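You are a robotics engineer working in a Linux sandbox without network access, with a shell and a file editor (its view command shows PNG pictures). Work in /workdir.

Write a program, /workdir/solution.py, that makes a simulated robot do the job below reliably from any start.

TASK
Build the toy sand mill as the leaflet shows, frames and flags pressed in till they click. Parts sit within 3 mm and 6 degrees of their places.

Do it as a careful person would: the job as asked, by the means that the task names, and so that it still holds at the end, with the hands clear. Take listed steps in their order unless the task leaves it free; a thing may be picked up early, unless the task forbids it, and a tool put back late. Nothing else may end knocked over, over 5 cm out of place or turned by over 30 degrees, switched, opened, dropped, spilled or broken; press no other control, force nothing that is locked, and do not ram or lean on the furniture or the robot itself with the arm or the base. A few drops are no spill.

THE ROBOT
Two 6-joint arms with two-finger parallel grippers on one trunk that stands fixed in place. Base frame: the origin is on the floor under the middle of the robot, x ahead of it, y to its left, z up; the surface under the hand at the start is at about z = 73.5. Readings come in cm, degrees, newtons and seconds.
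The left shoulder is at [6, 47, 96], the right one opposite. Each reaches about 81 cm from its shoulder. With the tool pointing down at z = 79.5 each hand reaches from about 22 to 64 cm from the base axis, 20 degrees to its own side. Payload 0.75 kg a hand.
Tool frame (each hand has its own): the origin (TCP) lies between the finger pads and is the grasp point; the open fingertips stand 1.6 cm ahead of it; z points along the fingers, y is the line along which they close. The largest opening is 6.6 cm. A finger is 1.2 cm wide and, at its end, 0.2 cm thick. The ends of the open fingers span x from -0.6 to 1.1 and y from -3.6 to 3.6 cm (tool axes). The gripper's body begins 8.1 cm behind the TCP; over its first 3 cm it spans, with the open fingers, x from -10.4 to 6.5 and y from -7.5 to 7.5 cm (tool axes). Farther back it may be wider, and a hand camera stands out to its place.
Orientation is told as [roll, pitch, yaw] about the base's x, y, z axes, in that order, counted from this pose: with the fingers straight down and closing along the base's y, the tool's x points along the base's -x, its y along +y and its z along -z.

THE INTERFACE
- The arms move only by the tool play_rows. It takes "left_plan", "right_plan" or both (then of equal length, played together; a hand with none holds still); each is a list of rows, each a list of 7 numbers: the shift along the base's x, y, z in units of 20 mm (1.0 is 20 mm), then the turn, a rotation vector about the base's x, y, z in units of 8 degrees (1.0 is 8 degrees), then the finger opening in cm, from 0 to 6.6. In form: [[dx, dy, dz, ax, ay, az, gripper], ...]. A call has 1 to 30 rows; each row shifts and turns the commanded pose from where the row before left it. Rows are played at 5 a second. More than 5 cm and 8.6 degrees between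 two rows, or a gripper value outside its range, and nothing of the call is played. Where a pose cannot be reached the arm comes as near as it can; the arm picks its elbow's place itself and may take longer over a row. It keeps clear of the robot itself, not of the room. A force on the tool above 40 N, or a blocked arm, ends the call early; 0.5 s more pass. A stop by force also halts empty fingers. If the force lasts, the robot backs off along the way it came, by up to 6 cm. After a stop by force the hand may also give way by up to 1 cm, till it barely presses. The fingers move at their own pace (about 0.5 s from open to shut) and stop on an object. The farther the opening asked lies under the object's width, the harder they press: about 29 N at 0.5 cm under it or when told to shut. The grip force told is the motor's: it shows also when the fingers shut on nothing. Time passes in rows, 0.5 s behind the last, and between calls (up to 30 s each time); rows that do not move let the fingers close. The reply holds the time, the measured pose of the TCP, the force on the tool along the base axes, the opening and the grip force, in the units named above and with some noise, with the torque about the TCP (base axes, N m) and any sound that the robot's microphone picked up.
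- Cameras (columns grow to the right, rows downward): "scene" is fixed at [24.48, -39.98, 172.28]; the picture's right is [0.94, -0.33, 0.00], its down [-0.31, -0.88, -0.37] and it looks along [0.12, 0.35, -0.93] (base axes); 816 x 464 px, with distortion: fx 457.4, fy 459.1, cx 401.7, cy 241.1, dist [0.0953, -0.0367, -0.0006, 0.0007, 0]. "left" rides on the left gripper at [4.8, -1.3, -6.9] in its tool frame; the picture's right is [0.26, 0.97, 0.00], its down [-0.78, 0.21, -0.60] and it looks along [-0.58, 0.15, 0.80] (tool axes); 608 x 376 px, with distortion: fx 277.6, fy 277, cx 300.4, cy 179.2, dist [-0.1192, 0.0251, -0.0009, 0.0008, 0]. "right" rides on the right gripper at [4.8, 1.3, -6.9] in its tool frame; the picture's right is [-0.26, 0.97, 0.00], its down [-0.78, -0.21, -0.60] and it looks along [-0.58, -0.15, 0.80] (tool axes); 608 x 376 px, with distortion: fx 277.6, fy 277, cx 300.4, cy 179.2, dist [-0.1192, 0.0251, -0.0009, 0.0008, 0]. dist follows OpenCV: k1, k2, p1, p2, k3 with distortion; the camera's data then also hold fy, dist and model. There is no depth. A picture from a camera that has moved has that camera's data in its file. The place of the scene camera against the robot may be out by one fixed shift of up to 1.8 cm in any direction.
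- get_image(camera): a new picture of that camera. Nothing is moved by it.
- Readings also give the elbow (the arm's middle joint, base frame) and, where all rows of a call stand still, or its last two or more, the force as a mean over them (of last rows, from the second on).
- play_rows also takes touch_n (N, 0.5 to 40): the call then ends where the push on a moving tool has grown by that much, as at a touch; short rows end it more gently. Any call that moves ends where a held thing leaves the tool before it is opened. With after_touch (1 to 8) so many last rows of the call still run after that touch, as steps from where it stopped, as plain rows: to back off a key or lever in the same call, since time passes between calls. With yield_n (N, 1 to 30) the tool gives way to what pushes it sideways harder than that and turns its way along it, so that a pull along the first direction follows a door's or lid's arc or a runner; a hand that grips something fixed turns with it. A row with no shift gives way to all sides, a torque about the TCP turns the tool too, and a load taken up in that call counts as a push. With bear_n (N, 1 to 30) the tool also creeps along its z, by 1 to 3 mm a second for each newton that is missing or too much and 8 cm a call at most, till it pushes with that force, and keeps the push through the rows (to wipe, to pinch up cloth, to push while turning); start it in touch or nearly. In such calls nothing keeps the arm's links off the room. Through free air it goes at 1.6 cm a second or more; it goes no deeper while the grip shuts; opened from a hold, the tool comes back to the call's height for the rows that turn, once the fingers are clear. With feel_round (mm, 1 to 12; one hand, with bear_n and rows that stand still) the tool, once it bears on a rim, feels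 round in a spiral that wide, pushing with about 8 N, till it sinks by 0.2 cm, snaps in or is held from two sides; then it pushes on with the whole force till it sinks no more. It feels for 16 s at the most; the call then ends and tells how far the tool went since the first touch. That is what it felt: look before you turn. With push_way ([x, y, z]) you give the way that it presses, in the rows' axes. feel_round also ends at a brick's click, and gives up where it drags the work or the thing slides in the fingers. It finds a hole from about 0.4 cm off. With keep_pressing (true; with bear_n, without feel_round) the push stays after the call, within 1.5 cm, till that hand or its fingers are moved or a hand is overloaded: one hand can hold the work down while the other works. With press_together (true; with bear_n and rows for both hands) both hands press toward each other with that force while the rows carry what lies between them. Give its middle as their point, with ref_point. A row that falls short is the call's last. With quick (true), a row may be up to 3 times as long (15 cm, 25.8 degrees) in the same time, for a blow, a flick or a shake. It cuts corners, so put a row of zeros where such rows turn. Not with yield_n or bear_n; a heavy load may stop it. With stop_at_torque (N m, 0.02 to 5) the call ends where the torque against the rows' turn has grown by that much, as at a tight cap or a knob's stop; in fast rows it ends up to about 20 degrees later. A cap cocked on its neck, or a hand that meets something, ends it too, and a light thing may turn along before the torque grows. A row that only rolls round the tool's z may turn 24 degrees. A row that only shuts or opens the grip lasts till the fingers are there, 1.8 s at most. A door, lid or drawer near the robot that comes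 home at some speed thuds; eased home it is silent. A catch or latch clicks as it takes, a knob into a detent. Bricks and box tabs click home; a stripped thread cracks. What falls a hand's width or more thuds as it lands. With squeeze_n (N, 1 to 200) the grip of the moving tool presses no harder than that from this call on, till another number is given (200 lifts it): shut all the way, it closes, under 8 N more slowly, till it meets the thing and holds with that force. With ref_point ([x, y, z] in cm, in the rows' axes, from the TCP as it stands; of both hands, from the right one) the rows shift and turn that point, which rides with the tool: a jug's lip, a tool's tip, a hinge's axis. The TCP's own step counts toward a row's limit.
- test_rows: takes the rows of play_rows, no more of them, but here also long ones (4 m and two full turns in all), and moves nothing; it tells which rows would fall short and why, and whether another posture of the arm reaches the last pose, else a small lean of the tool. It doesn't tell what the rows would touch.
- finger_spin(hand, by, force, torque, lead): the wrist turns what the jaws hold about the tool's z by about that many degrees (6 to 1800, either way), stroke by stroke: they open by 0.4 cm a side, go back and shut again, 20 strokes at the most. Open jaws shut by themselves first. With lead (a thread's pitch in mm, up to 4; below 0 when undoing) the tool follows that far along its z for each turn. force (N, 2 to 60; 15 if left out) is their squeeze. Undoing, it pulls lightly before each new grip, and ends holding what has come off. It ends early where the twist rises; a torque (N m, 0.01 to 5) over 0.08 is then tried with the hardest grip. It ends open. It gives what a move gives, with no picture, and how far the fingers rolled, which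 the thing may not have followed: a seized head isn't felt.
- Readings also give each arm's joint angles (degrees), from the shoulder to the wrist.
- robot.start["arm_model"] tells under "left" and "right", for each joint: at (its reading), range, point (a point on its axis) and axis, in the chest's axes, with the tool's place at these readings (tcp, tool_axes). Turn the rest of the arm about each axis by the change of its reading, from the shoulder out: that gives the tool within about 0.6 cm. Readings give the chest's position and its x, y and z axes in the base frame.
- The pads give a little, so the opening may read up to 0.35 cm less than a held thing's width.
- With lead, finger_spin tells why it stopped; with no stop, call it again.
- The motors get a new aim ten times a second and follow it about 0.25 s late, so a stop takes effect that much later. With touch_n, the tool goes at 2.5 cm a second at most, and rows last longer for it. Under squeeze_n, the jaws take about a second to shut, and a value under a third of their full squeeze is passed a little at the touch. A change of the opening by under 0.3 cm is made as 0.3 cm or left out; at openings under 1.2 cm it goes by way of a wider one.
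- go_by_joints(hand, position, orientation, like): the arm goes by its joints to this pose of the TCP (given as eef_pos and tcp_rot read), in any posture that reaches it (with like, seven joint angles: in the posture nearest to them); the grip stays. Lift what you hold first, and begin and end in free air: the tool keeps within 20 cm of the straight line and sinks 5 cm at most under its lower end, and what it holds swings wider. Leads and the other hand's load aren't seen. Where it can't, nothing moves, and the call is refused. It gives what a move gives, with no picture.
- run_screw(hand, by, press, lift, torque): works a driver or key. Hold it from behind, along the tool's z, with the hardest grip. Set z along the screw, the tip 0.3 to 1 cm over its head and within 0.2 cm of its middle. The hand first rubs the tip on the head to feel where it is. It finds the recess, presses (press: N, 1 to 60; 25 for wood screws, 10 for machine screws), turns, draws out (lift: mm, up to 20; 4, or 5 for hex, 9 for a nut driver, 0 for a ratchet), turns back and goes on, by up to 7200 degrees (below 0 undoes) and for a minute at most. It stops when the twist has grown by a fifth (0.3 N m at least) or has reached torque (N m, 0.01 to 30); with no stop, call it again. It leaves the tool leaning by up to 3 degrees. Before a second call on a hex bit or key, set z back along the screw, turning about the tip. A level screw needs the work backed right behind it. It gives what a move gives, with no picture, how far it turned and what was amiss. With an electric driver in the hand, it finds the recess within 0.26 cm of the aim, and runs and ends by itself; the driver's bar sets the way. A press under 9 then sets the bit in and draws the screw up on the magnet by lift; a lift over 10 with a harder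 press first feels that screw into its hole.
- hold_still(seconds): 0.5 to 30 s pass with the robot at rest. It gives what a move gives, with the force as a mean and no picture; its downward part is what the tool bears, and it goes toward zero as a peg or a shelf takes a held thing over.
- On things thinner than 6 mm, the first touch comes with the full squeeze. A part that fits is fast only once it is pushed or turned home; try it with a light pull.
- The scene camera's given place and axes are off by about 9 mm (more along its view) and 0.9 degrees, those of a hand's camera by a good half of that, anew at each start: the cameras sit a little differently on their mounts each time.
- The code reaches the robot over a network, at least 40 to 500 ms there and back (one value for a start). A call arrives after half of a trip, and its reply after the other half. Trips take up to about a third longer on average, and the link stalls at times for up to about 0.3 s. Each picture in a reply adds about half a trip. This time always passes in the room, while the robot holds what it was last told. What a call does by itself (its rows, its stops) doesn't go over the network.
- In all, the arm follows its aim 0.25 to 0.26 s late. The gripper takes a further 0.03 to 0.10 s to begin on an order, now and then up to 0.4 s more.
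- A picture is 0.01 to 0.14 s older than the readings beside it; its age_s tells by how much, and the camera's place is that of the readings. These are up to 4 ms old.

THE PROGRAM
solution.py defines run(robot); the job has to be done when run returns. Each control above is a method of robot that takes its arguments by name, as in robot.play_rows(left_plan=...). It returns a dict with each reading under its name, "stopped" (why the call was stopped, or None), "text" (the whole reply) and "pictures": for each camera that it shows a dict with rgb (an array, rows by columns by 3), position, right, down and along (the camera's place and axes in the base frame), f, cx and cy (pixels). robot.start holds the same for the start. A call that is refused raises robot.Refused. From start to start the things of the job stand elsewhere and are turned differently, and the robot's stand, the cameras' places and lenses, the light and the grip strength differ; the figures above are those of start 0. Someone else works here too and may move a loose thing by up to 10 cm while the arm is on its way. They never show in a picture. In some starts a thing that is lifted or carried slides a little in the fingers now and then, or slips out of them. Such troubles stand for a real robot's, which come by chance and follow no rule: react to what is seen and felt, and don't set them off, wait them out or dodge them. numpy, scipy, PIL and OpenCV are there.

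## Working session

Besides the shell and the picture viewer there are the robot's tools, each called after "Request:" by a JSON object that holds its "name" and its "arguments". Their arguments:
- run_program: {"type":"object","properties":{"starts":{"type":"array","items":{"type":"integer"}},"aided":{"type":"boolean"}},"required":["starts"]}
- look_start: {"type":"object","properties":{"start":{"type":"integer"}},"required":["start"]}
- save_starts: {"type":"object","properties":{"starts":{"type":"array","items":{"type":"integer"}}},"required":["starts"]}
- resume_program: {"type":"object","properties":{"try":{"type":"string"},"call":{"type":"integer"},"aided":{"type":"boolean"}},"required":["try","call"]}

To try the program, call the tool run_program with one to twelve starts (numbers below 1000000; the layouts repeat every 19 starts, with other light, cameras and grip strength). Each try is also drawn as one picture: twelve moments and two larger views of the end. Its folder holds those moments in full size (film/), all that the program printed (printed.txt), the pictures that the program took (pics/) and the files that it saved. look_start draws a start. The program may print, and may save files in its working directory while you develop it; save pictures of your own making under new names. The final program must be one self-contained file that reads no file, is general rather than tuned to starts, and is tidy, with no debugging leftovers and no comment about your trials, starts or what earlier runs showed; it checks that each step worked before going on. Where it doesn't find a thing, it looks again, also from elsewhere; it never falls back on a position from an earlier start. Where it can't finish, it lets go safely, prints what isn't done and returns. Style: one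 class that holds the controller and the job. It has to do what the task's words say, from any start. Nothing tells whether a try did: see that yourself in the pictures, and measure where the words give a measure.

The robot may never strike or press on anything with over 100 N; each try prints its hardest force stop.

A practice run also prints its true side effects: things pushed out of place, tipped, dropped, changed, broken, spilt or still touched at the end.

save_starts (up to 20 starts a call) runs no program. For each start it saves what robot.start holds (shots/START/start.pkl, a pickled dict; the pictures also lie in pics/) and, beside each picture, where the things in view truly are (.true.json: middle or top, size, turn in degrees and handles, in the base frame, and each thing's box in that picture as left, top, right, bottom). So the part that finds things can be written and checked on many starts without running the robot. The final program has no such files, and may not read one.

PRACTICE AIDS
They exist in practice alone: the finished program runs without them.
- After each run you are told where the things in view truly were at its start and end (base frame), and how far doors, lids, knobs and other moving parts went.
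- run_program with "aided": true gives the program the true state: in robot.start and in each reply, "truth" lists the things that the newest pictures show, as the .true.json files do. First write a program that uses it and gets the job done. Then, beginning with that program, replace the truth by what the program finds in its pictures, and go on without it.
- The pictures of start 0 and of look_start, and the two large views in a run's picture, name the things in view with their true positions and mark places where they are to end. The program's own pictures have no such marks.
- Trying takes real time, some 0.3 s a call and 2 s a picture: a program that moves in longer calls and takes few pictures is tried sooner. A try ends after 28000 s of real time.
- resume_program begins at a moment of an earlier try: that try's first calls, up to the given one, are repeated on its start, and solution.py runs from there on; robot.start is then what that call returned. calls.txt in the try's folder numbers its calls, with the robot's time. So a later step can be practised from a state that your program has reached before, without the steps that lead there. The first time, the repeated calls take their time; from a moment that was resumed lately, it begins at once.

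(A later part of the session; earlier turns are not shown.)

```bash
cd /workdir && cat src/a_geom.py src/e_vision.py; ./build.sh; python tmp/names.py
```

```text
"""Builds the toy sand mill with two arms, guided by the hand cameras.

Every part has a small mesh.  The meshes are fitted to the edges in the pictures, which tells
where a part lies against the fingers and where a held part hangs against the mill.
Lengths are in cm, angles in degrees, poses are 4 x 4 matrices.
"""
from contextlib import suppress
from copy import copy
from functools import lru_cache
from itertools import product
from types import SimpleNamespace

import cv2
import numpy as np
from scipy.optimize import least_squares, lsq_linear
from scipy.spatial import cKDTree
from scipy.spatial.distance import cdist
from scipy.spatial.transform import Rotation

# ------------------------------------------------------------------------------------- poses

X, Y, Z = np.eye(3)
norm = np.linalg.norm


def unit(v):
    return v / np.maximum(norm(v, axis=-1, keepdims=True), 1e-12)


def turn(vector):
    """Rotation matrix of a rotation vector."""
    return cv2.Rodrigues(np.radians(np.asarray(vector, float)))[0]


def turn_of(matrix):
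    """Rotation vector of a rotation matrix or of a pose."""
    return Rotation.from_matrix(matrix[:3, :3]).as_rotvec(degrees=True)


def pose(position=(0, 0, 0), rotation=np.eye(3)):
    result = np.eye(4)
    result[:3, :3], result[:3, 3] = rotation, position
    return result


def inv(p):
    return pose(-p[:3, :3].T @ p[:3, 3], p[:3, :3].T)


def apply(p, points):
    return np.asarray(points, float) @ p[:3, :3].T + p[:3, 3]


def moved(p, shift=(0, 0, 0), vector=(0, 0, 0)):
    """The pose shifted, and turned about its own origin, both in the outer axes."""
    return pose(p[:3, 3] + shift, turn(vector) @ p[:3, :3])


def offset(start, end):
    """Shift and rotation vector that `moved` needs to take one pose to another."""
    return np.r_[end[:3, 3] - start[:3, 3], turn_of(end[:3, :3] @ start[:3, :3].T)]


def angle(a, b):
    return np.degrees(np.arccos(np.clip(unit(a) @ unit(b), -1, 1)))


def swing(a, b):
    """Rotation vector of the least turn that takes direction a to direction b."""
    return unit(np.cross(a, b)) * angle(a, b)


def heading(v):
    return np.degrees(np.arctan2(v[1], v[0]))


def wrap(degrees):
    return (degrees + 180) % 360 - 180


# ------------------------------------------------------------------------------------ vision

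# Hue, its tolerance and the least saturation of each plastic, after white balance.
HUES = {"pink": (333, 14, 0.22), "red": (358, 11, 0.40), "orange": (19, 6.5, 0.55), "yellow": (48, 8.5, 0.52),
        "blue": (219, 14, 0.38), "purple": (272, 22, 0.28), "wood": (31, 11, 0.22)}
# The same for glossy faces, which take on some of the colour of what they mirror.
GLEAMS = {"pink": (330, 45, 0.2), "red": (346, 24, 0.3), "orange": (26, 16, 0.62), "yellow": (55, 13, 0.42),
          "purple": (282, 38, 0.2)}
ALIKE = {"pink": ("pink", "red"), "red": ("pink", "red")}
PLASTICS = "pink", "red", "orange", "yellow", "green", "blue", "purple"


def soft(value, width):
    return np.clip(0.5 + value / width, 0, 1)


def white_of(rgb):
    """Colour of the brightest neutral surfaces in a picture."""
    pixels = cv2.blur(rgb, (3, 3))[::2, ::2].reshape(-1, 3).astype(np.float32)
    pixels = pixels[pixels.min(1) > 0.72 * pixels.max(1)]
    pixels = pixels[pixels.max(1) < 253]
    return np.median(pixels[pixels[:, 0] >= np.percentile(pixels[:, 0], 88)], 0)


def make_view(picture, white, camera_pose):
    """A white-balanced picture with its lens and its pose.  Large black areas are hands, and blocked."""
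    image = picture["rgb"].astype(np.float32) / white.astype(np.float32)
    view = SimpleNamespace(
        image=image, hsv=cv2.cvtColor(cv2.GaussianBlur(image, (0, 0), 0.7), cv2.COLOR_RGB2HSV), masks={},
        pose=camera_pose, stiffness=None, size=np.array(image.shape[1::-1]),
        focal=np.array([picture["f"], picture.get("fy", picture["f"])]),
        centre=np.array([picture["cx"], picture["cy"]]), lens=np.array(picture.get("dist", np.zeros(5)), float))
    black = (colour_mask(view, "black") > 0.5) & (view.hsv[..., 1] < 0.45)
    view.blocked = cv2.dilate(cv2.erode(black.astype(np.float32), np.ones((7, 7))), np.ones((9, 9)))
    return view


def finger_pixels(view, tool, width):
    """The pixels that a hand's fingers cover."""
    canvas = np.zeros_like(view.blocked)
    for side in (-1, 1):
        rings = [apply(inv(view.pose) @ tool, finger_ring(back, side, width)) for back in range(8)]
        for corners in map(np.vstack, zip(rings, rings[1:])):
            if corners[:, 2].min() > 1:
                cv2.fillConvexPoly(canvas, cv2.convexHull(np.round(project(view, corners)).astype(np.int32)), 1)
    return canvas


def add_hands(view, own, tools, widths):
    """Blocks all fingers in a view.  What they hide is known in depth, so only their outline is unsure."""
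    pixels = {hand: finger_pixels(view, tools[hand], widths[hand]) for hand in SIDE}
    inner = [cv2.erode(pixels[hand], np.ones((7, 7) if hand == own else (9, 9))) for hand in SIDE]
    view.blocked = np.maximum(view.blocked, cv2.dilate(np.maximum(*pixels.values()), np.ones((5, 5))))
    view.unsure = view.blocked * (1 - np.maximum(*inner))
    view.screens = [screen_of(finger_mesh(widths[hand], (7.6, 5.5, 0)), inv(view.pose) @ tools[hand])
                    for hand in SIDE if pixels[hand].any()]
    view.tools = tools


def hue_mask(view, middle, tolerance, least):
    hue, saturation, value = cv2.split(view.hsv)
    return (soft(tolerance - np.abs(wrap(hue - middle)), 3) * soft(saturation - least, 0.12)
            * soft(saturation * value - 0.08, 0.04))


def colour_mask(view, colour, pure=False):
    """How much each pixel looks like this colour, from 0 to 1.  That of white goes with the brightness."""
    if (colour, pure) not in view.masks:
        _, saturation, value = cv2.split(view.hsv)
        if colour == "black":
            mask = soft(0.38 - value, 0.08) * soft(0.10 - saturation * value, 0.03)
        elif colour == "white":
            mask = soft(0.22 - saturation, 0.1) * np.maximum(value - 0.3, 0) / 0.6
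        elif colour == "green":
            red, green, blue = cv2.split(cv2.GaussianBlur(view.image, (0, 0), 0.7) + 0.02)
            mask = (soft(0.76 - (red + blue) / 2 / green, 0.2) * soft(green / red - 0.97, 0.1)
                    * soft(green / blue - 1.15, 0.1))
        else:
            mask = hue_mask(view, *HUES[colour])
            if colour in GLEAMS and not pure:
                mask = np.maximum(mask, hue_mask(view, *GLEAMS[colour]))
        view.masks[colour, pure] = mask.astype(np.float32)
    return view.masks[colour, pure]


def project(view, points):
    """Pixels of points that are given in the camera's own axes."""
    xy = np.clip(points[..., :2] / np.maximum(points[..., 2:], 0.1), -3, 3)
    x, y = xy[..., 0], xy[..., 1]
    k1, k2, p1, p2, k3 = view.lens
    r2 = x * x + y * y
    gain = np.maximum(1 + r2 * (k1 + r2 * (k2 + r2 * k3)), 0.6)
    bent = np.stack([x * gain + 2 * p1 * x * y + p2 * (r2 + 2 * x * x),
                     y * gain + 2 * p2 * x * y + p1 * (r2 + 2 * y * y)], -1)
    return bent * view.focal + view.centre


def pixels_of(view, points):
    return project(view, apply(inv(view.pose), points))


def sample(image, pixels):
    """Values of an image at an array of pixels that has two or three axes."""
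    grid = np.ascontiguousarray(pixels if pixels.ndim == 3 else pixels[None], np.float32)
    if not grid.size:
        return np.zeros(pixels.shape[:-1] + image.shape[2:], np.float32)
    values = cv2.remap(image, grid, None, cv2.INTER_LINEAR, borderMode=cv2.BORDER_REPLICATE)
    return values if pixels.ndim == 3 else values[0]


def in_picture(view, pixels, margin=4):
    return ((pixels > margin) & (pixels < view.size - 1 - margin)).all(-1)


def screen_of(shape, relative):
    """The faces of a mesh that are turned to the camera, made ready for `behind`."""
    front = ((inv(relative)[:3, 3] - shape.anchors) * shape.normals).sum(1) > 0
    corners = apply(relative, shape.triangles[front[shape.owners]])
    sides = np.cross(np.roll(corners, -1, 1), np.roll(corners, -2, 1))
    volume = (sides[:, 0] * corners[:, 0]).sum(1)
    keep = np.abs(volume) > 1e-6
    flat = (corners[..., :2] / np.maximum(corners[..., 2:], 0.1)).reshape(-1, 2)
    return SimpleNamespace(
        front=front, low=flat.min(0, initial=9), high=flat.max(0, initial=-9),
        signs=-np.sign(volume[keep]).astype(np.float32),
        sides=(sides[keep] / volume[keep, None, None]).transpose(1, 0, 2).astype(np.float32))


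def behind(screen, points):
    """Which of these points, in the camera's axes, the screen hides."""
    flat = points[:, :2] / np.maximum(points[:, 2:], 0.1)
    near = np.flatnonzero(((flat > screen.low) & (flat < screen.high)).all(1))
    hidden = np.zeros(len(points), bool)
    a, b, c = screen.sides @ points[near].T.astype(np.float32)
    hidden[near] = screen.signs @ ((a > 0) & (b > 0) & (c > 0) & (a + b + c > 1.003)) > 0.5
    return hidden


def visible_edges(view, parts, spacing=4.0):
    """For each part, points on the edges that the camera sees, in the part's own axes."""
    relatives = [inv(view.pose) @ place_of(part, view) for part in parts]
    screens = [screen_of(part.kind.mesh, relative) for part, relative in zip(parts, relatives)]
    cores = [screen_of(part.kind.core, relative) for part, relative in zip(parts, relatives) if part.kind.core]
    found = []
    for part, relative, screen in zip(parts, relatives, screens):
        shape = part.kind.mesh
        first, second = screen.front[shape.first], screen.front[shape.second]
        edges = np.flatnonzero((first != second) & shape.convex | first & second & shape.sharp)
        start = np.where(first[edges, None], shape.start[edges], shape.end[edges])
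        run = np.where(first[edges, None], shape.end[edges], shape.start[edges]) - start
        ends = project(view, apply(relative, np.array([start, start + run])))
        length = np.minimum(norm(ends[1] - ends[0], axis=1), 600) + 1e-9
        total = np.cumsum(length)
        marks = np.arange(spacing / 2, length.sum() - 1e-6, spacing)
        index = np.searchsorted(total, marks)
        points = start[index] + run[index] * (1 - (total[index] - marks) / length[index])[:, None]
        along, rim = unit(run[index]), (first != second)[edges][index]
        seen = apply(relative, points)
        pixels = project(view, seen)
        keep = np.flatnonzero((seen[:, 2] > 2) & in_picture(view, pixels) & (sample(view.unsure, pixels) < 0.5))
        for other in screens + cores + view.screens:
            keep = keep[~behind(other, seen[keep])]
        points, along, rim, seen = points[keep], along[keep], rim[keep], seen[keep]
        beside = 30 * (seen + unit(np.cross(seen, along @ relative[:3, :3].T)) * seen[:, 2:] * 2.5 / view.focal[0])
        outline = rim.copy()
        for other, cover in zip(parts, screens):
            if other.kind.colour in ALIKE.get(part.kind.colour, (part.kind.colour,)):
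                outline[outline] = ~behind(cover, beside[outline])
        if part.kind.core:
            outline[outline] = ~behind(screen_of(part.kind.core, relative), beside[outline])
        found.append(SimpleNamespace(part=part, points=points, along=along, rim=rim, outline=outline))
    return found


def edge_pixels(view, part, points, along):
    """Pixels of edge points and the edges' outward normals in the picture."""
    relative = inv(view.pose) @ place_of(part, view)
    pixels = project(view, apply(relative, points))
    tangent = unit(project(view, apply(relative, points + 0.01 * along)) - pixels)
    return pixels, np.c_[-tangent[:, 1], tangent[:, 0]]


def best_peak(response, steps, reach, liking=1.0):
    """Place and height of each row's best local maximum, nearer ones preferred."""
    left, middle, right = response[:, :-2], response[:, 1:-1], response[:, 2:]
    steps = steps[1:-1]
    merit = ((middle >= left) & (middle > right)) * (liking * response)[:, 1:-1] * np.exp(-0.7 * (steps / reach) ** 2)
    rows, best = np.arange(len(merit)), merit.argmax(1)
    a, b, c = left[rows, best], middle[rows, best], right[rows, best]
    fraction = np.clip(0.5 * (a - c) / np.minimum(a - 2 * b + c, -1e-9), -0.5, 0.5)
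    return steps[best] + fraction * (steps[1] - steps[0]), np.where(merit[rows, best] > 0, b, 0)


def colour_steps(view, colour, pixels, normals, reach):
    """Distance along each normal to where the part's colour ends, with a weight."""
    steps = np.arange(-reach - 3.0, reach + 4.0)
    line = pixels[:, None] + normals[:, None] * steps[:, None]
    mask = sample(colour_mask(view, colour), line)
    beyond = np.maximum(mask, sample(view.unsure, line))
    response = 0.6 * (mask[:, 1:-3] - beyond[:, 3:-1]) + 0.4 * (mask[:, :-4] - beyond[:, 4:])
    distance, height = best_peak(response, steps[2:-2], reach)
    return distance, soft(height - 0.4, 0.4)


def sharp_steps(view, colour, pixels, normals, rim, outline, reach):
    """Distance along each normal to the nearest clear edge on the part's colour, with a weight.

    The cup's pale rim is clearer on its inner side, so for its outline an edge with pink beyond it counts less.
    """
    steps = np.arange(-reach - 1.0, reach + 1.1, 0.5)
    line = pixels[:, None] + normals[:, None] * steps[:, None]
    tangents = np.c_[normals[:, 1], -normals[:, 0]][:, None]
    colours = sum(sample(view.image, line + k * tangents) for k in (-1.2, 0, 1.2)) / 3
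    colours = cv2.GaussianBlur(colours, (5, 1), 0.9, borderType=cv2.BORDER_REPLICATE)
    mask = colour_mask(view, colour)
    goes_on = sample(mask, line[:, 1:-1] + 2 * normals[:, None]) * outline[:, None] * (colour == "pink")
    distance, height = best_peak(norm(colours[:, 2:] - colours[:, :-2], axis=2), steps[1:-1], reach, 1 - 0.6 * goes_on)
    inner, outer = (pixels + normals * (distance[:, None] + k) for k in (-2.0, 2.0))
    belongs = np.maximum(sample(mask, inner), sample(mask, outer) * ~rim)
    return distance, soft(belongs - 0.35, 0.4) * soft(height - 0.055, 0.07) * np.where(rim, 1.0, 0.6)


def loosen(each, shift, rotation, prior=None):
    """Frees a view or a part for the next fit, with these spreads, each one number or three."""
    each.prior = each.pose if prior is None else prior
    each.stiffness = np.diag(1 / np.r_[np.broadcast_to(shift, 3), np.broadcast_to(rotation, 3)] ** 2)


def measure(view, edges, reach):
    """Where the picture shows the edges of one part.  What is very near the camera is measured in larger pixels."""
    part = edges.part
    by_colour = reach > 4 and part.kind.colour != "white"
    pick = edges.outline if by_colour else np.ones(len(edges.points), bool)
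    points = edges.points[pick]
    if not len(points):
        return None
    pixels, normals = edge_pixels(view, part, points, edges.along[pick])
    zoom = np.maximum(7 / apply(inv(view.pose) @ place_of(part, view), points)[:, 2:], 1)
    if by_colour:
        distance, weight = colour_steps(view, part.kind.colour, pixels, zoom * normals, reach)
    else:
        distance, weight = sharp_steps(view, part.kind.colour, pixels, zoom * normals, edges.rim, edges.outline, reach)
    return SimpleNamespace(view=view, part=part, points=points, normals=normals / zoom, weight=weight, error=distance,
                           outline=edges.outline[pick], target=pixels + zoom * normals * distance[:, None])


def floor_push(part, boards):
    """The terms of the normal equations that keep a loose part from sinking into the table or a board."""
    corners = apply(part.pose, part.kind.mesh.corners)
    depth = floor_under(boards, corners, 0.5) - 0.15 - corners[:, 2]
    slope = np.c_[0 * corners + Z, np.radians(np.cross(corners - part.pose[:3, 3], Z))][depth > 0]
    weight = 2e4 / max(len(slope), 1)
    return weight * slope.T @ slope, weight * slope.T @ depth[depth > 0]


def adjust(free, matches, scale, boards):
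    """One robust Gauss-Newton step for the free poses.  Returns their information matrix."""
    slot = {id(each): slice(6 * k, 6 * k + 6) for k, each in enumerate(free)}
    matrix, vector = np.zeros((6 * len(free), 6 * len(free))), np.zeros(6 * len(free))
    for each in free:
        matrix[slot[id(each)], slot[id(each)]] = each.stiffness
        vector[slot[id(each)]] = each.stiffness @ offset(each.pose, each.prior)
    if boards:
        stiffness, push = floor_push(free[-1], boards)
        matrix[-6:, -6:] += stiffness
        vector[-6:] += push
    for match in matches:
        view, part = match.view, match.part
        world = apply(place_of(part, view), match.points)
        pixels = pixels_of(view, world[None] + np.vstack([0 * Z, 0.01 * np.eye(3)])[:, None])
        slope = ((pixels[1:] - pixels[0]) * match.normals).sum(2).T / 0.01
        match.error = ((match.target - pixels[0]) * match.normals).sum(1)
        weight = match.weight / (1 + (match.error / scale) ** 2) ** 2 / scale ** 2
        blocks = []
        for each, outer, sign in ((part, carrier_of(part, view), 1), (part.base, pose(), 1), (view, pose(), -1)):
            if id(each) in slot:
                lever = np.radians(np.cross(world - (outer @ each.pose)[:3, 3], slope))
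                blocks.append((slot[id(each)], sign * np.c_[slope @ outer[:3, :3], lever @ outer[:3, :3]]))
        for rows, a in blocks:
            vector[rows] += a.T @ (weight * match.error)
            for columns, b in blocks:
                matrix[rows, columns] += a.T @ (weight[:, None] * b)
    step = np.linalg.solve(matrix, vector)
    for each in free:
        each.pose = moved(each.pose, *step[slot[id(each)]].reshape(2, 3))
    return matrix


def fit(views, parts, reaches=(12, 7, 4, 2.5, 2), spacing=4.0, boards=()):
    """Moves the loosened views and parts till the meshes' edges lie on those in the pictures.

    Leaves in each view and part `support`, the count of its outline points that were found, `score`,
    their share, and `detail`, a like measure for the inner edges.  The loosened ones also get
    `spread`, the covariance of their pose.  If the boards are given, the last part lies on them or on the table.
    """
    free = [each for each in (*views, *parts) if each.stiffness is not None]
    for reach in reaches:
        matches = [measure(view, edges, reach) for view in views for edges in visible_edges(view, parts, spacing)]
        matches = [match for match in matches if match]
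        for factor in (1.0, 0.7, 0.55):
            matrix = adjust(free, matches, reach * factor, boards)
    spread = np.linalg.inv(matrix)
    for k, each in enumerate(free):
        each.spread, each.stiffness = spread[6 * k:6 * k + 6, 6 * k:6 * k + 6], None
    for each in (*views, *parts):
        own = [match for match in matches if match.view is each or match.part is each]
        found = np.concatenate([[]] + [(m.weight > 0.3) & (np.abs(m.error) < 1.2) for m in own])
        outline = np.concatenate([[]] + [m.outline for m in own])
        each.support = found @ outline
        each.score, each.detail = np.array([each.support, (found - 0.3) @ (1 - outline)]) / max(outline.sum(), 8)


def best_shift(view, edge_sets, reach):
    """The shift in pixels that lays the outlines best on their colours."""
    steps = np.arange(-reach, reach + 1, 2.0)
    shifts = np.stack(np.meshgrid(steps, steps), -1).reshape(-1, 1, 2)
    merit = np.zeros(len(shifts))
    for edges in edge_sets:
        pick = edges.outline
        pixels, normals = edge_pixels(view, edges.part, edges.points[pick], edges.along[pick])
        mask = colour_mask(view, edges.part.kind.colour)
        merit += (sample(mask, shifts + pixels - 3 * normals) - sample(mask, shifts + pixels + 3 * normals)).sum(1)
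    return shifts[((merit + 1) * (1 - 0.15 * (norm(shifts[:, 0], axis=1) / max(reach, 1)) ** 2)).argmax(), 0]


1975 solution.py
unused local side finger_mesh
unused local middle hand_balls
unused local y frame_faces
unused local sign frame_kind
unused local side finger_pixels
unused local side survey_poses
unused local point find
unused local tree route
unused local its_balls route
unused local width route
unused local points route
unused local top route
unused local tree stopovers
unused local yaws stopovers
unused local spot stopovers
unused local shift spot
unused local nearest set_basin
unused globals {'run'}
MillBuilder unused methods {'__init__'}
attrs {'basin', 'robot', 'bad_poses', 'things', 'snaps', 'mishaps', 'reply', 'pops', 'boards', 'arms'}
```

```bash
cd /workdir && mkdir -p tmp/src_v11 && cp src/* tmp/src_v11/ && cp solution.py tmp/final_v11.py
```

```text
(no output)
```

Request:
{"name": "run_program", "arguments": {"starts": [199,200,201,202,203,204,205,206,207,208,209,210]}}

```text
start 199: the program ran to its end; ended at 1152 s after 781 calls; force stops 0; side effects: none; picture: runs/029_start199/film.png
truly, at the start (base frame, cm): blue mill basin middle [54.7, -6.8, 74.3], turned 151.0 degrees; pink catch cup middle [31.8, 8.0, 75.3], turned 138.0 degrees; large yellow wheel middle [34.6, -27.7, 78.1], turned -90.0 degrees; green mill deck middle [33.1, 25.5, 75.0], turned 83.0 degrees; small purple wheel middle [44.1, -27.7, 77.4], turned -90.0 degrees; white mill deck middle [47.9, 35.1, 74.6], turned -81.0 degrees; red mill funnel middle [59.4, -37.2, 75.9], turned -149.0 degrees; yellow mill sieve middle [45.0, -45.0, 75.5], turned -74.0 degrees; tall red frame middle [53.0, 27.2, 79.6], turned -90.0 degrees; tall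 red frame middle [53.0, 15.6, 79.6], turned -90.0 degrees; short orange frame middle [53.0, 21.4, 78.5], turned -90.0 degrees; short orange frame middle [53.0, 9.8, 78.5], turned -90.0 degrees; green flag middle [57.8, -32.3, 74.5], turned 167.0 degrees; green flag middle [37.6, -48.4, 74.2], turned -112.0 degrees; wheel board middle [44.0, -32.5, 76.0], turned -90.0 degrees; frame board middle [44.0, 18.5, 74.5], turned -90.0 degrees
truly, at the end (base frame, cm): blue mill basin middle [33.2, -4.9, 74.3], turned -39.0 degrees; pink catch cup middle [33.2, -4.9, 74.8], turned 125.0 degrees; large yellow wheel middle [33.3, -4.8, 79.4], turned -39.0 degrees; green mill deck middle [33.5, -4.5, 83.8], turned 141.0 degrees; small purple wheel middle [33.7, -4.3, 87.3], turned -39.0 degrees; white mill deck middle [34.0, -10.7, 79.5], turned -51.0 degrees; red mill funnel middle [59.4, -37.2, 75.9], turned -148.0 degrees; yellow mill sieve middle [45.0, -45.0, 75.5], turned -74.0 degrees; tall red frame middle [36.6, -7.4, 79.2], turned -39.0 degrees; tall red frame middle [30.1, -2.1, 79.2], turned -39.0 degrees; short orange frame middle [30.4, -1.7, 87.3], turned -39.0 degrees; short orange frame middle [36.9, -7.0, 87.3], turned -39.0 degrees; green flag middle [57.8, -32.3, 74.5], turned 167.0 degrees; green flag middle [37.6, -48.4, 74.2], turned -112.0 degrees; wheel board middle [44.0, -32.5, 76.0], turned -90.0 degrees; frame board middle [44.0, 18.5, 74.5], turned -90.0 degrees
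Trying again: the white deck is not where it was.
Trying again: no white deck was found.
Trying again: no white deck was found.
Trying again: no white deck was found.
Trying again: no white deck was found.
Trying again: no white deck was found.
Trying again: no white deck was found.
Trying again: no white deck was found.
Stopped: the white deck did not get to its place.  Not in place: white deck, flag, flag, funnel, sieve.
Not done: a frame or a flag has popped loose again.

start 200: the program ran to its end; ended at 973 s after 659 calls; force stops 0; side effects: none; picture: runs/029_start200/film.png
truly, at the start (base frame, cm): blue mill basin middle [41.3, 5.4, 74.3], turned 19.0 degrees; pink catch cup middle [39.4, 28.1, 75.3], turned -16.0 degrees; large yellow wheel middle [30.0, -17.7, 78.1], turned -90.0 degrees; green mill deck middle [31.2, 43.1, 74.6], turned 19.0 degrees; small purple wheel middle [39.5, -17.7, 77.4], turned -90.0 degrees; white mill deck middle [47.6, 45.6, 74.1], turned 171.0 degrees; red mill funnel middle [37.6, -32.5, 76.9], turned -94.0 degrees; yellow mill sieve middle [47.8, -39.0, 74.8], turned -99.0 degrees; tall red frame middle [47.2, 36.9, 79.6], turned -91.0 degrees; tall red frame middle [47.0, 25.4, 79.6], turned -91.0 degrees; short orange frame middle [47.1, 31.1, 78.5], turned -91.0 degrees; short orange frame middle [46.8, 19.6, 78.5], turned -91.0 degrees; green flag middle [54.4, -28.8, 74.4], turned 117.0 degrees; green flag middle [34.7, -26.9, 74.8], turned 37.0 degrees; wheel board middle [39.5, -22.5, 76.0], turned -90.0 degrees; frame board middle [38.0, 28.5, 74.5], turned -91.0 degrees
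truly, at the end (base frame, cm): blue mill basin middle [34.9, 1.1, 74.3], turned -44.0 degrees; pink catch cup middle [35.0, 1.1, 74.8], turned -77.0 degrees; large yellow wheel middle [34.8, 1.2, 79.3], turned -44.0 degrees; green mill deck middle [34.9, 1.2, 83.7], turned -44.0 degrees; small purple wheel middle [34.8, 1.1, 87.2], turned -44.0 degrees; white mill deck middle [34.9, 1.2, 90.7], turned 136.0 degrees; red mill funnel middle [35.0, 1.1, 92.8], turned 121.0 degrees; yellow mill sieve middle [35.1, 1.1, 96.0], turned 7.0 degrees; tall red frame middle [37.9, -1.8, 79.1], turned -45.0 degrees; tall red frame middle [31.9, 4.0, 79.1], turned -44.0 degrees; short orange frame middle [37.9, -1.8, 87.2], turned -44.0 degrees; short orange frame middle [31.9, 4.1, 87.2], turned -45.0 degrees; green flag middle [38.7, -2.5, 94.7], turned -44.0 degrees; green flag middle [32.6, 3.4, 94.7], turned -45.0 degrees; frame board middle [38.0, 28.5, 74.5], turned -91.0 degrees; wheel board middle [39.5, -22.5, 76.0], turned -90.0 degrees

start 201: the program ran to its end; ended at 904 s after 674 calls; force stops 0; side effects: none; picture: runs/029_start201/film.png
truly, at the start (base frame, cm): blue mill basin middle [54.2, 5.7, 74.3], turned -84.0 degrees; pink catch cup middle [45.5, 24.9, 75.3], turned 92.0 degrees; large yellow wheel middle [34.6, -17.7, 78.1], turned -90.0 degrees; green mill deck middle [33.5, 33.6, 75.0], turned -92.0 degrees; small purple wheel middle [44.1, -17.7, 77.4], turned -90.0 degrees; white mill deck middle [42.4, 40.8, 74.9], turned 110.0 degrees; red mill funnel middle [39.7, -31.4, 76.9], turned -95.0 degrees; yellow mill sieve middle [53.0, -38.6, 74.8], turned -74.0 degrees; tall red frame middle [52.7, 37.1,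 79.6], turned -92.0 degrees; tall red frame middle [52.3, 25.5, 79.6], turned -92.0 degrees; short orange frame middle [52.5, 31.3, 78.5], turned -92.0 degrees; short orange frame middle [52.0, 19.7, 78.5], turned -92.0 degrees; green flag middle [57.6, -25.7, 74.8], turned -6.0 degrees; green flag middle [46.6, -30.6, 74.8], turned 5.0 degrees; frame board middle [43.4, 28.7, 74.5], turned -92.0 degrees; sand mill leaflet middle [73.4, 13.0, 86.8], turned -91.0 degrees
truly, at the end (base frame, cm): blue mill basin middle [35.0, 1.5, 74.3], turned -45.0 degrees; pink catch cup middle [35.2, 1.5, 74.8], turned 56.0 degrees; large yellow wheel middle [35.1, 1.5, 79.3], turned -46.0 degrees; green mill deck middle [35.1, 1.6, 83.7], turned -45.0 degrees; small purple wheel middle [35.1, 1.6, 87.2], turned -46.0 degrees; white mill deck middle [35.1, 1.6, 90.7], turned 135.0 degrees; red mill funnel middle [35.2, 1.6, 92.8], turned 83.0 degrees; yellow mill sieve middle [35.3, 1.6, 96.0], turned 43.0 degrees; tall red frame middle [38.0, -1.5, 79.1], turned -46.0 degrees; tall red frame middle [32.1, 4.5, 79.1], turned -45.0 degrees; short orange frame middle [38.0, -1.4, 87.2], turned -46.0 degrees; short orange frame middle [32.1, 4.6, 87.2], turned -45.0 degrees; green flag middle [32.9, 3.9, 94.7], turned -46.0 degrees; green flag middle [38.7, -2.1, 94.7], turned -46.0 degrees; frame board middle [43.5, 28.7, 74.5], turned -92.0 degrees; wheel board middle [43.9, -22.6, 76.0], turned -90.0 degrees

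start 202: the program ran to its end; ended at 944 s after 656 calls; force stops 0; side effects: none; picture: runs/029_start202/film.png
truly, at the start (base frame, cm): blue mill basin middle [49.5, 1.2, 74.3], turned 177.0 degrees; pink catch cup middle [35.7, 15.9, 75.3], turned -18.0 degrees; large yellow wheel middle [29.6, -22.7, 78.1], turned -90.0 degrees; green mill deck middle [27.1, 29.3, 75.0], turned -83.0 degrees; small purple wheel middle [39.1, -22.7, 77.4], turned -90.0 degrees; white mill deck middle [37.2, 28.2, 75.0], turned -89.0 degrees; red mill funnel middle [36.8, -43.3, 76.0], turned -91.0 degrees; yellow mill sieve middle [40.0, -34.5, 75.7], turned -90.0 degrees; tall red frame middle [47.1, 32.7, 79.6], turned -89.0 degrees; tall red frame middle [47.3, 21.1, 79.6], turned -89.0 degrees; short orange frame middle [47.2, 26.9, 78.5], turned -89.0 degrees; short orange frame middle [47.5, 15.3, 78.5], turned -89.0 degrees; green flag middle [55.4, -39.2, 73.9], turned 175.0 degrees; green flag middle [44.1, -38.3, 74.6], turned -11.0 degrees; wheel board middle [39.0, -27.5, 76.0], turned -90.0 degrees; frame board middle [38.3, 23.8, 74.5], turned -89.0 degrees
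truly, at the end (base frame, cm): blue mill basin middle [35.4, -4.1, 74.3], turned -47.0 degrees; pink catch cup middle [35.5, -4.0, 74.8], turned -39.0 degrees; large yellow wheel middle [35.5, -4.1, 79.3], turned -48.0 degrees; green mill deck middle [35.5, -4.1, 83.7], turned 132.0 degrees; small purple wheel middle [35.6, -4.1, 87.2], turned -48.0 degrees; white mill deck middle [35.6, -4.1, 90.7], turned -48.0 degrees; red mill funnel middle [35.6, -4.1, 92.8], turned -2.0 degrees; yellow mill sieve middle [35.6, -4.2, 96.0], turned -19.0 degrees; tall red frame middle [38.3, -7.1, 79.1], turned -47.0 degrees; tall red frame middle [32.6, -1.0, 79.1], turned -47.0 degrees; short orange frame middle [38.3, -7.2, 87.2], turned -48.0 degrees; short orange frame middle [32.7, -1.0, 87.2], turned -48.0 degrees; green flag middle [33.4, -1.7, 94.7], turned -48.0 degrees; green flag middle [39.0, -7.9, 94.7], turned -49.0 degrees; wheel board middle [39.4, -27.5, 76.0], turned -90.0 degrees; frame board middle [38.3, 23.8, 74.5], turned -89.0 degrees
Trying again: the flag sits in the fingers so that it cannot be put in.

start 203: the program ran to its end; ended at 848 s after 621 calls; force stops 0; side effects: none; picture: runs/029_start203/film.png
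truly, at the start (base frame, cm): blue mill basin middle [51.9, 4.2, 74.3], turned -86.0 degrees; pink catch cup middle [30.5, 23.0, 75.3], turned 47.0 degrees; large yellow wheel middle [34.6, -17.7, 78.1], turned -90.0 degrees; green mill deck middle [32.4, 39.3, 75.0], turned -80.0 degrees; small purple wheel middle [44.1, -17.7, 77.4], turned -90.0 degrees; white mill deck middle [43.4, 29.1, 75.0], turned -17.0 degrees; red mill funnel middle [53.2, -37.5, 76.0], turned 33.0 degrees; yellow mill sieve middle [38.3, -38.8, 74.8], turned 116.0 degrees; tall red frame middle [53.0, 37.2, 79.6], turned -90.0 degrees; tall red frame middle [53.0, 25.6, 79.6], turned -90.0 degrees; short orange frame middle [53.0, 31.4, 78.5], turned -90.0 degrees; short orange frame middle [53.0, 19.8, 78.5], turned -90.0 degrees; green flag middle [58.7, -14.4, 74.5], turned 114.0 degrees; green flag middle [42.6, -28.0, 74.8], turned -41.0 degrees; wheel board middle [44.0, -22.5, 76.0], turned -90.0 degrees; frame board middle [44.0, 28.5, 74.5], turned -90.0 degrees
truly, at the end (base frame, cm): blue mill basin middle [35.4, 0.9, 74.3], turned -46.0 degrees; pink catch cup middle [35.4, 0.8, 74.8], turned 33.0 degrees; large yellow wheel middle [35.4, 0.9, 79.3], turned -46.0 degrees; green mill deck middle [35.4, 0.9, 83.7], turned -47.0 degrees; small purple wheel middle [35.5, 0.9, 87.2], turned -47.0 degrees; white mill deck middle [35.4, 1.0, 90.7], turned -47.0 degrees; red mill funnel middle [35.4, 0.9, 92.8], turned 32.0 degrees; yellow mill sieve middle [35.5, 0.9, 96.0], turned -95.0 degrees; tall red frame middle [38.3, -2.2, 79.1], turned -47.0 degrees; tall red frame middle [32.5, 3.9, 79.1], turned -46.0 degrees; short orange frame middle [32.5, 4.0, 87.2], turned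 -47.0 degrees; short orange frame middle [38.3, -2.1, 87.2], turned -47.0 degrees; green flag middle [33.1, 3.3, 94.7], turned -47.0 degrees; green flag middle [38.9, -2.8, 94.7], turned -47.0 degrees; frame board middle [44.0, 28.5, 74.5], turned -90.0 degrees; wheel board middle [44.0, -22.5, 76.0], turned -90.0 degrees

start 204: the program ran to its end; ended at 1136 s after 717 calls; force stops 0; side effects: none; picture: runs/029_start204/film.png
truly, at the start (base frame, cm): blue mill basin middle [54.8, -2.2, 74.3], turned 158.0 degrees; pink catch cup middle [44.2, 12.3, 75.3], turned -45.0 degrees; large yellow wheel middle [31.9, -26.4, 78.1], turned -79.0 degrees; green mill deck middle [37.4, 28.0, 75.0], turned -94.0 degrees; small purple wheel middle [41.2, -24.5, 77.4], turned -79.0 degrees; white mill deck middle [49.8, 40.6, 74.1], turned 167.0 degrees; red mill funnel middle [36.1, -46.2, 75.4], turned 21.0 degrees; yellow mill sieve middle [50.3, -41.3, 75.3], turned -180.0 degrees; tall red frame middle [53.0, 32.2, 79.6], turned -90.0 degrees; tall red frame middle [53.0, 20.6, 79.6], turned -90.0 degrees; short orange frame middle [53.0, 26.4, 78.5], turned -90.0 degrees; short orange frame middle [53.0, 14.8, 78.5], turned -90.0 degrees; green flag middle [64.7, -22.0, 73.9], turned -88.0 degrees; green flag middle [41.5, -33.3, 74.8], turned -86.0 degrees; wheel board middle [42.1, -29.2, 76.0], turned -79.0 degrees; frame board middle [44.0, 23.5, 74.5], turned -90.0 degrees
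truly, at the end (base frame, cm): blue mill basin middle [35.4, -4.0, 74.3], turned -46.0 degrees; pink catch cup middle [35.4, -4.2, 74.8], turned -26.0 degrees; large yellow wheel middle [35.4, -4.0, 79.3], turned -46.0 degrees; green mill deck middle [35.4, -4.1, 83.7], turned -46.0 degrees; small purple wheel middle [35.6, -4.1, 87.2], turned -47.0 degrees; white mill deck middle [35.4, -4.1, 90.7], turned 134.0 degrees; red mill funnel middle [35.5, -4.2, 92.8], turned -50.0 degrees; yellow mill sieve middle [35.6, -4.2, 96.0], turned -48.0 degrees; tall red frame middle [38.3, -7.1, 79.1], turned -46.0 degrees; tall red frame middle [32.5, -1.0, 79.1], turned -46.0 degrees; short orange frame middle [38.3, -7.1, 87.2], turned -46.0 degrees; short orange frame middle [32.5, -1.0, 87.2], turned -46.0 degrees; green flag middle [33.2, -1.8, 94.7], turned -47.0 degrees; green flag middle [39.0, -7.9, 94.7], turned -47.0 degrees; wheel board middle [42.5, -29.2, 76.0], turned -78.0 degrees; frame board middle [44.1, 23.4, 74.5], turned -90.0 degrees

start 205: the program ran to its end; ended at 902 s after 624 calls; force stops 0; side effects: none; picture: runs/029_start205/film.png
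truly, at the start (base frame, cm): blue mill basin middle [44.9, -0.9, 74.3], turned 116.0 degrees; pink catch cup middle [38.5, 14.5, 75.3], turned -88.0 degrees; large yellow wheel middle [34.6, -22.7, 78.1], turned -90.0 degrees; green mill deck middle [39.3, 34.7, 75.0], turned -65.0 degrees; small purple wheel middle [44.1, -22.7, 77.4], turned -90.0 degrees; white mill deck middle [54.3, 39.9, 74.1], turned -5.0 degrees; red mill funnel middle [35.5, -34.5, 77.2], turned -90.0 degrees; yellow mill sieve middle [36.5, -44.0, 74.8], turned -40.0 degrees; tall red frame middle [53.0, 32.2, 79.6], turned -90.0 degrees; tall red frame middle [53.0, 20.6, 79.6], turned -90.0 degrees; short orange frame middle [53.0, 26.4, 78.5], turned -90.0 degrees; short orange frame middle [53.0, 14.8, 78.5], turned -90.0 degrees; green flag middle [62.9, -25.0, 73.9], turned 33.0 degrees; green flag middle [45.3, -35.2, 74.8], turned -112.0 degrees; frame board middle [44.0, 23.5, 74.5], turned -90.0 degrees; wheel board middle [44.0, -27.5, 76.0], turned -90.0 degrees
truly, at the end (base frame, cm): blue mill basin middle [34.8, -3.8, 74.3], turned -45.0 degrees; pink catch cup middle [34.7, -3.9, 74.8], turned -99.0 degrees; large yellow wheel middle [34.8, -3.8, 79.3], turned -45.0 degrees; green mill deck middle [34.8, -3.8, 83.7], turned -44.0 degrees; small purple wheel middle [34.7, -3.7, 87.2], turned -44.0 degrees; white mill deck middle [34.8, -3.8, 90.7], turned -44.0 degrees; red mill funnel middle [34.8, -3.8, 92.8], turned -8.0 degrees; yellow mill sieve middle [34.8, -3.7, 96.0], turned 49.0 degrees; tall red frame middle [37.8, -6.8, 79.1], turned -44.0 degrees; tall red frame middle [31.8, -0.8, 79.1], turned -45.0 degrees; short orange frame middle [37.8, -6.7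, 87.2], turned -44.0 degrees; short orange frame middle [31.8, -0.9, 87.2], turned -44.0 degrees; green flag middle [32.5, -1.5, 94.7], turned -44.0 degrees; green flag middle [38.5, -7.4, 94.7], turned -45.0 degrees; wheel board middle [43.9, -27.5, 76.0], turned -90.0 degrees; frame board middle [44.1, 23.4, 74.5], turned -90.0 degrees

start 206: the program ran to its end; ended at 1093 s after 665 calls; force stops 0; side effects: none; picture: runs/029_start206/film.png
truly, at the start (base frame, cm): blue mill basin middle [47.0, -2.7, 74.3], turned 145.0 degrees; pink catch cup middle [37.4, 14.8, 75.3], turned 145.0 degrees; large yellow wheel middle [35.5, -22.6, 78.1], turned -89.0 degrees; green mill deck middle [33.9, 38.8, 74.8], turned -68.0 degrees; small purple wheel middle [45.0, -22.4, 77.4], turned -89.0 degrees; white mill deck middle [45.2, 32.4, 75.0], turned 105.0 degrees; red mill funnel middle [37.0, -38.7, 76.9], turned -173.0 degrees; yellow mill sieve middle [50.2, -44.0, 74.8], turned -100.0 degrees; tall red frame middle [52.9, 32.9, 79.6], turned -93.0 degrees; tall red frame middle [52.3, 21.4, 79.6], turned -93.0 degrees; short orange frame middle [52.6, 27.2, 78.5], turned -93.0 degrees; short orange frame middle [52.1, 15.6, 78.5], turned -93.0 degrees; green flag middle [62.1, -38.9, 73.9], turned 176.0 degrees; green flag middle [46.4, -31.5, 74.8], turned -117.0 degrees; wheel board middle [45.1, -27.2, 76.0], turned -89.0 degrees; frame board middle [43.5, 24.7, 74.5], turned -93.0 degrees
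truly, at the end (base frame, cm): blue mill basin middle [35.1, -3.3, 74.3], turned -46.0 degrees; pink catch cup middle [35.1, -3.3, 74.8], turned 116.0 degrees; large yellow wheel middle [35.1, -3.5, 79.3], turned -46.0 degrees; green mill deck middle [35.1, -3.3, 83.7], turned 134.0 degrees; small purple wheel middle [35.0, -3.1, 87.2], turned -46.0 degrees; white mill deck middle [35.1, -3.2, 90.7], turned 134.0 degrees; red mill funnel middle [35.2, -3.2, 92.8], turned -88.0 degrees; yellow mill sieve middle [35.2, -3.3, 96.0], turned -24.0 degrees; tall red frame middle [38.0, -6.3, 79.1], turned -46.0 degrees; tall red frame middle [32.1, -0.3, 79.1], turned -46.0 degrees; short orange frame middle [38.0, -6.3, 87.2], turned -46.0 degrees; short orange frame middle [32.2, -0.2, 87.2], turned -46.0 degrees; green flag middle [32.8, -0.9, 94.7], turned -46.0 degrees; green flag middle [38.7, -6.9, 94.7], turned -46.0 degrees; wheel board middle [45.1, -27.2, 76.0], turned -89.0 degrees; frame board middle [43.5, 24.7, 74.5], turned -93.0 degrees

start 207: the program ran to its end; ended at 882 s after 651 calls; force stops 0; side effects: none; picture: runs/029_start207/film.png
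truly, at the start (base frame, cm): blue mill basin middle [53.3, 4.5, 74.3], turned 23.0 degrees; pink catch cup middle [34.0, 28.2, 75.3], turned 170.0 degrees; large yellow wheel middle [34.6, -17.7, 78.1], turned -90.0 degrees; green mill deck middle [33.3, 39.0, 75.0], turned -131.0 degrees; small purple wheel middle [44.1, -17.7, 77.4], turned -90.0 degrees; white mill deck middle [43.0, 33.0, 75.0], turned -90.0 degrees; red mill funnel middle [35.4, -33.2, 76.9], turned -139.0 degrees; yellow mill sieve middle [45.0, -29.5, 75.7], turned -90.0 degrees; tall red frame middle [53.0, 37.2, 79.6], turned -90.0 degrees; tall red frame middle [53.0, 25.6, 79.6], turned -90.0 degrees; short orange frame middle [53.0, 31.4, 78.5], turned -90.0 degrees; short orange frame middle [53.0, 19.8, 78.5], turned -90.0 degrees; green flag middle [61.8, -22.4, 73.9], turned -145.0 degrees; green flag middle [55.2, -35.2, 74.3], turned -55.0 degrees; frame board middle [44.0, 28.5, 74.5], turned -90.0 degrees; wheel board middle [44.0, -22.5, 76.0], turned -90.0 degrees
truly, at the end (base frame, cm): blue mill basin middle [35.1, 1.3, 74.3], turned -46.0 degrees; pink catch cup middle [35.1, 1.4, 74.8], turned 149.0 degrees; large yellow wheel middle [35.1, 1.4, 79.3], turned -47.0 degrees; green mill deck middle [35.1, 1.4, 83.7], turned 134.0 degrees; small purple wheel middle [35.1, 1.5, 87.2], turned -46.0 degrees; white mill deck middle [35.0, 1.4, 90.7], turned -46.0 degrees; red mill funnel middle [35.0, 1.3, 92.8], turned 131.0 degrees; yellow mill sieve middle [35.1, 1.3, 96.0], turned 0.0 degrees; tall red frame middle [38.0, -1.7, 79.1], turned -46.0 degrees; tall red frame middle [32.1, 4.3, 79.1], turned -46.0 degrees; short orange frame middle [38.0, -1.6, 87.2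], turned -46.0 degrees; short orange frame middle [32.2, 4.4, 87.2], turned -46.0 degrees; green flag middle [32.8, 3.7, 94.7], turned -47.0 degrees; green flag middle [38.6, -2.3, 94.7], turned -46.0 degrees; frame board middle [44.0, 28.5, 74.5], turned -90.0 degrees; wheel board middle [44.0, -22.5, 76.0], turned -90.0 degrees

start 208: the program ran to its end; ended at 994 s after 640 calls; force stops 0; side effects: none; picture: runs/029_start208/film.png
truly, at the start (base frame, cm): blue mill basin middle [49.3, 0.4, 74.3], turned -100.0 degrees; pink catch cup middle [34.6, 15.6, 75.3], turned 154.0 degrees; large yellow wheel middle [30.1, -22.6, 78.1], turned -89.0 degrees; green mill deck middle [27.4, 29.4, 75.0], turned -89.0 degrees; small purple wheel middle [39.6, -22.5, 77.4], turned -89.0 degrees; white mill deck middle [35.2, 39.8, 74.7], turned -86.0 degrees; red mill funnel middle [32.5, -43.7, 76.0], turned 177.0 degrees; yellow mill sieve middle [45.8, -40.6, 75.4], turned -48.0 degrees; tall red frame middle [46.3, 34.0, 79.6], turned -89.0 degrees; tall red frame middle [46.5, 22.4, 79.6], turned -89.0 degrees; short orange frame middle [46.4, 28.2, 78.5], turned -89.0 degrees; short orange frame middle [46.6, 16.6, 78.5], turned -89.0 degrees; green flag middle [56.5, -36.6, 73.9], turned -166.0 degrees; green flag middle [45.8, -32.4, 74.8], turned 172.0 degrees; wheel board middle [39.6, -27.3, 76.0], turned -89.0 degrees; frame board middle [37.5, 25.1, 74.5], turned -89.0 degrees
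truly, at the end (base frame, cm): blue mill basin middle [35.0, -4.3, 74.3], turned -45.0 degrees; pink catch cup middle [35.0, -4.4, 74.8], turned 97.0 degrees; large yellow wheel middle [35.0, -4.2, 79.3], turned -45.0 degrees; green mill deck middle [35.0, -4.3, 83.7], turned -45.0 degrees; small purple wheel middle [35.1, -4.3, 87.2], turned -45.0 degrees; white mill deck middle [35.0, -4.2, 90.7], turned 135.0 degrees; red mill funnel middle [35.0, -4.3, 92.8], turned -115.0 degrees; yellow mill sieve middle [35.0, -4.2, 96.0], turned -7.0 degrees; tall red frame middle [38.0, -7.3, 79.1], turned -45.0 degrees; tall red frame middle [32.0, -1.3, 79.1], turned -45.0 degrees; short orange frame middle [38.0, -7.2, 87.2], turned -45.0 degrees; short orange frame middle [32.0, -1.3, 87.2], turned -45.0 degrees; green flag middle [32.7, -1.9, 94.7], turned -46.0 degrees; green flag middle [38.7, -7.9, 94.7], turned -46.0 degrees; wheel board middle [39.6, -27.3, 76.0], turned -89.0 degrees; frame board middle [37.5, 25.1, 74.5], turned -89.0 degrees

start 209: the program ran to its end; ended at 990 s after 647 calls; force stops 0; side effects: none; picture: runs/029_start209/film.png
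truly, at the start (base frame, cm): blue mill basin middle [46.7, -7.2, 74.3], turned -16.0 degrees; pink catch cup middle [42.4, 12.7, 75.3], turned -171.0 degrees; large yellow wheel middle [34.6, -27.7, 78.1], turned -90.0 degrees; green mill deck middle [31.9, 24.0, 75.0], turned 103.0 degrees; small purple wheel middle [44.1, -27.7, 77.4], turned -90.0 degrees; white mill deck middle [44.1, 29.7, 75.0], turned -95.0 degrees; red mill funnel middle [35.5, -39.5, 77.2], turned -90.0 degrees; yellow mill sieve middle [48.2, -40.4, 75.7], turned 5.0 degrees; tall red frame middle [53.0, 27.2, 79.6], turned -90.0 degrees; tall red frame middle [53.0, 15.6, 79.6], turned -90.0 degrees; short orange frame middle [53.0, 21.4, 78.5], turned -90.0 degrees; short orange frame middle [53.0, 9.8, 78.5], turned -90.0 degrees; green flag middle [58.4, -36.1, 74.5], turned 7.0 degrees; green flag middle [42.8, -44.5, 74.4], turned 34.0 degrees; frame board middle [44.0, 18.5, 74.5], turned -90.0 degrees; wheel board middle [44.0, -32.5, 76.0], turned -90.0 degrees
truly, at the end (base frame, cm): blue mill basin middle [34.8, -4.3, 74.3], turned -46.0 degrees; pink catch cup middle [34.8, -4.2, 74.8], turned -161.0 degrees; large yellow wheel middle [34.7, -4.2, 79.3], turned -47.0 degrees; green mill deck middle [34.8, -4.2, 83.7], turned 134.0 degrees; small purple wheel middle [34.9, -4.3, 87.2], turned -47.0 degrees; white mill deck middle [34.7, -4.2, 90.7], turned -46.0 degrees; red mill funnel middle [34.8, -4.2, 92.8], turned -28.0 degrees; yellow mill sieve middle [34.9, -4.1, 96.0], turned 110.0 degrees; tall red frame middle [37.7, -7.3, 79.1], turned -47.0 degrees; tall red frame middle [31.9, -1.2, 79.1], turned -46.0 degrees; short orange frame middle [37.7, -7.3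, 87.2], turned -46.0 degrees; short orange frame middle [31.9, -1.2, 87.2], turned -47.0 degrees; green flag middle [32.5, -1.9, 94.7], turned -47.0 degrees; green flag middle [38.3, -8.0, 94.7], turned -47.0 degrees; wheel board middle [44.0, -32.5, 76.0], turned -90.0 degrees; frame board middle [44.0, 18.5, 74.5], turned -90.0 degrees

start 210: the program ran to its end; ended at 1188 s after 749 calls; force stops 0; side effects: none; picture: runs/029_start210/film.png
truly, at the start (base frame, cm): blue mill basin middle [49.7, -7.0, 74.3], turned -28.0 degrees; pink catch cup middle [45.9, 7.3, 75.3], turned 28.0 degrees; large yellow wheel middle [40.3, -26.7, 78.1], turned -93.0 degrees; green mill deck middle [38.9, 18.4, 75.0], turned 139.0 degrees; small purple wheel middle [49.8, -27.2, 77.4], turned -93.0 degrees; white mill deck middle [50.5, 26.0, 75.0], turned -99.0 degrees; red mill funnel middle [40.6, -38.5, 77.2], turned -93.0 degrees; yellow mill sieve middle [59.1, -43.2, 75.7], turned 49.0 degrees; tall red frame middle [58.0, 27.2, 79.6], turned -90.0 degrees; tall red frame middle [58.0, 15.6, 79.6], turned -90.0 degrees; short orange frame middle [58.0, 21.4, 78.5], turned -90.0 degrees; short orange frame middle [58.0, 9.8, 78.5], turned -90.0 degrees; green flag middle [64.2, -31.4, 74.8], turned -176.0 degrees; green flag middle [48.1, -50.0, 73.9], turned -139.0 degrees; wheel board middle [49.5, -32.0, 76.0], turned -93.0 degrees
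truly, at the end (base frame, cm): blue mill basin middle [37.0, -4.1, 74.3], turned -46.0 degrees; pink catch cup middle [37.1, -4.2, 74.8], turned 25.0 degrees; large yellow wheel middle [37.1, -4.2, 79.3], turned -47.0 degrees; green mill deck middle [37.0, -4.1, 83.7], turned 134.0 degrees; small purple wheel middle [37.0, -3.9, 87.2], turned -47.0 degrees; white mill deck middle [37.0, -4.0, 90.7], turned -46.0 degrees; red mill funnel middle [37.1, -3.9, 92.8], turned -6.0 degrees; yellow mill sieve middle [37.1, -3.9, 96.0], turned -161.0 degrees; tall red frame middle [39.9, -7.2, 79.1], turned -47.0 degrees; tall red frame middle [34.1, -1.1, 79.1], turned -47.0 degrees; short orange frame middle [34.1, -1.0, 87.2], turned -46.0 degrees; short orange frame middle [39.9, -7.1, 87.2], turned -46.0 degrees; green flag middle [34.8, -1.6, 94.7], turned -47.0 degrees; green flag middle [40.6, -7.7, 94.7], turned -47.0 degrees; wheel board middle [49.4, -32.0, 76.0], turned -93.0 degrees; frame board middle [49.0, 18.5, 74.5], turned -90.0 degrees
Trying again: the flag was not caught by the fingers.
Trying again: the flag was not caught by the fingers.
Trying again: the flag was not caught by the fingers.
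```

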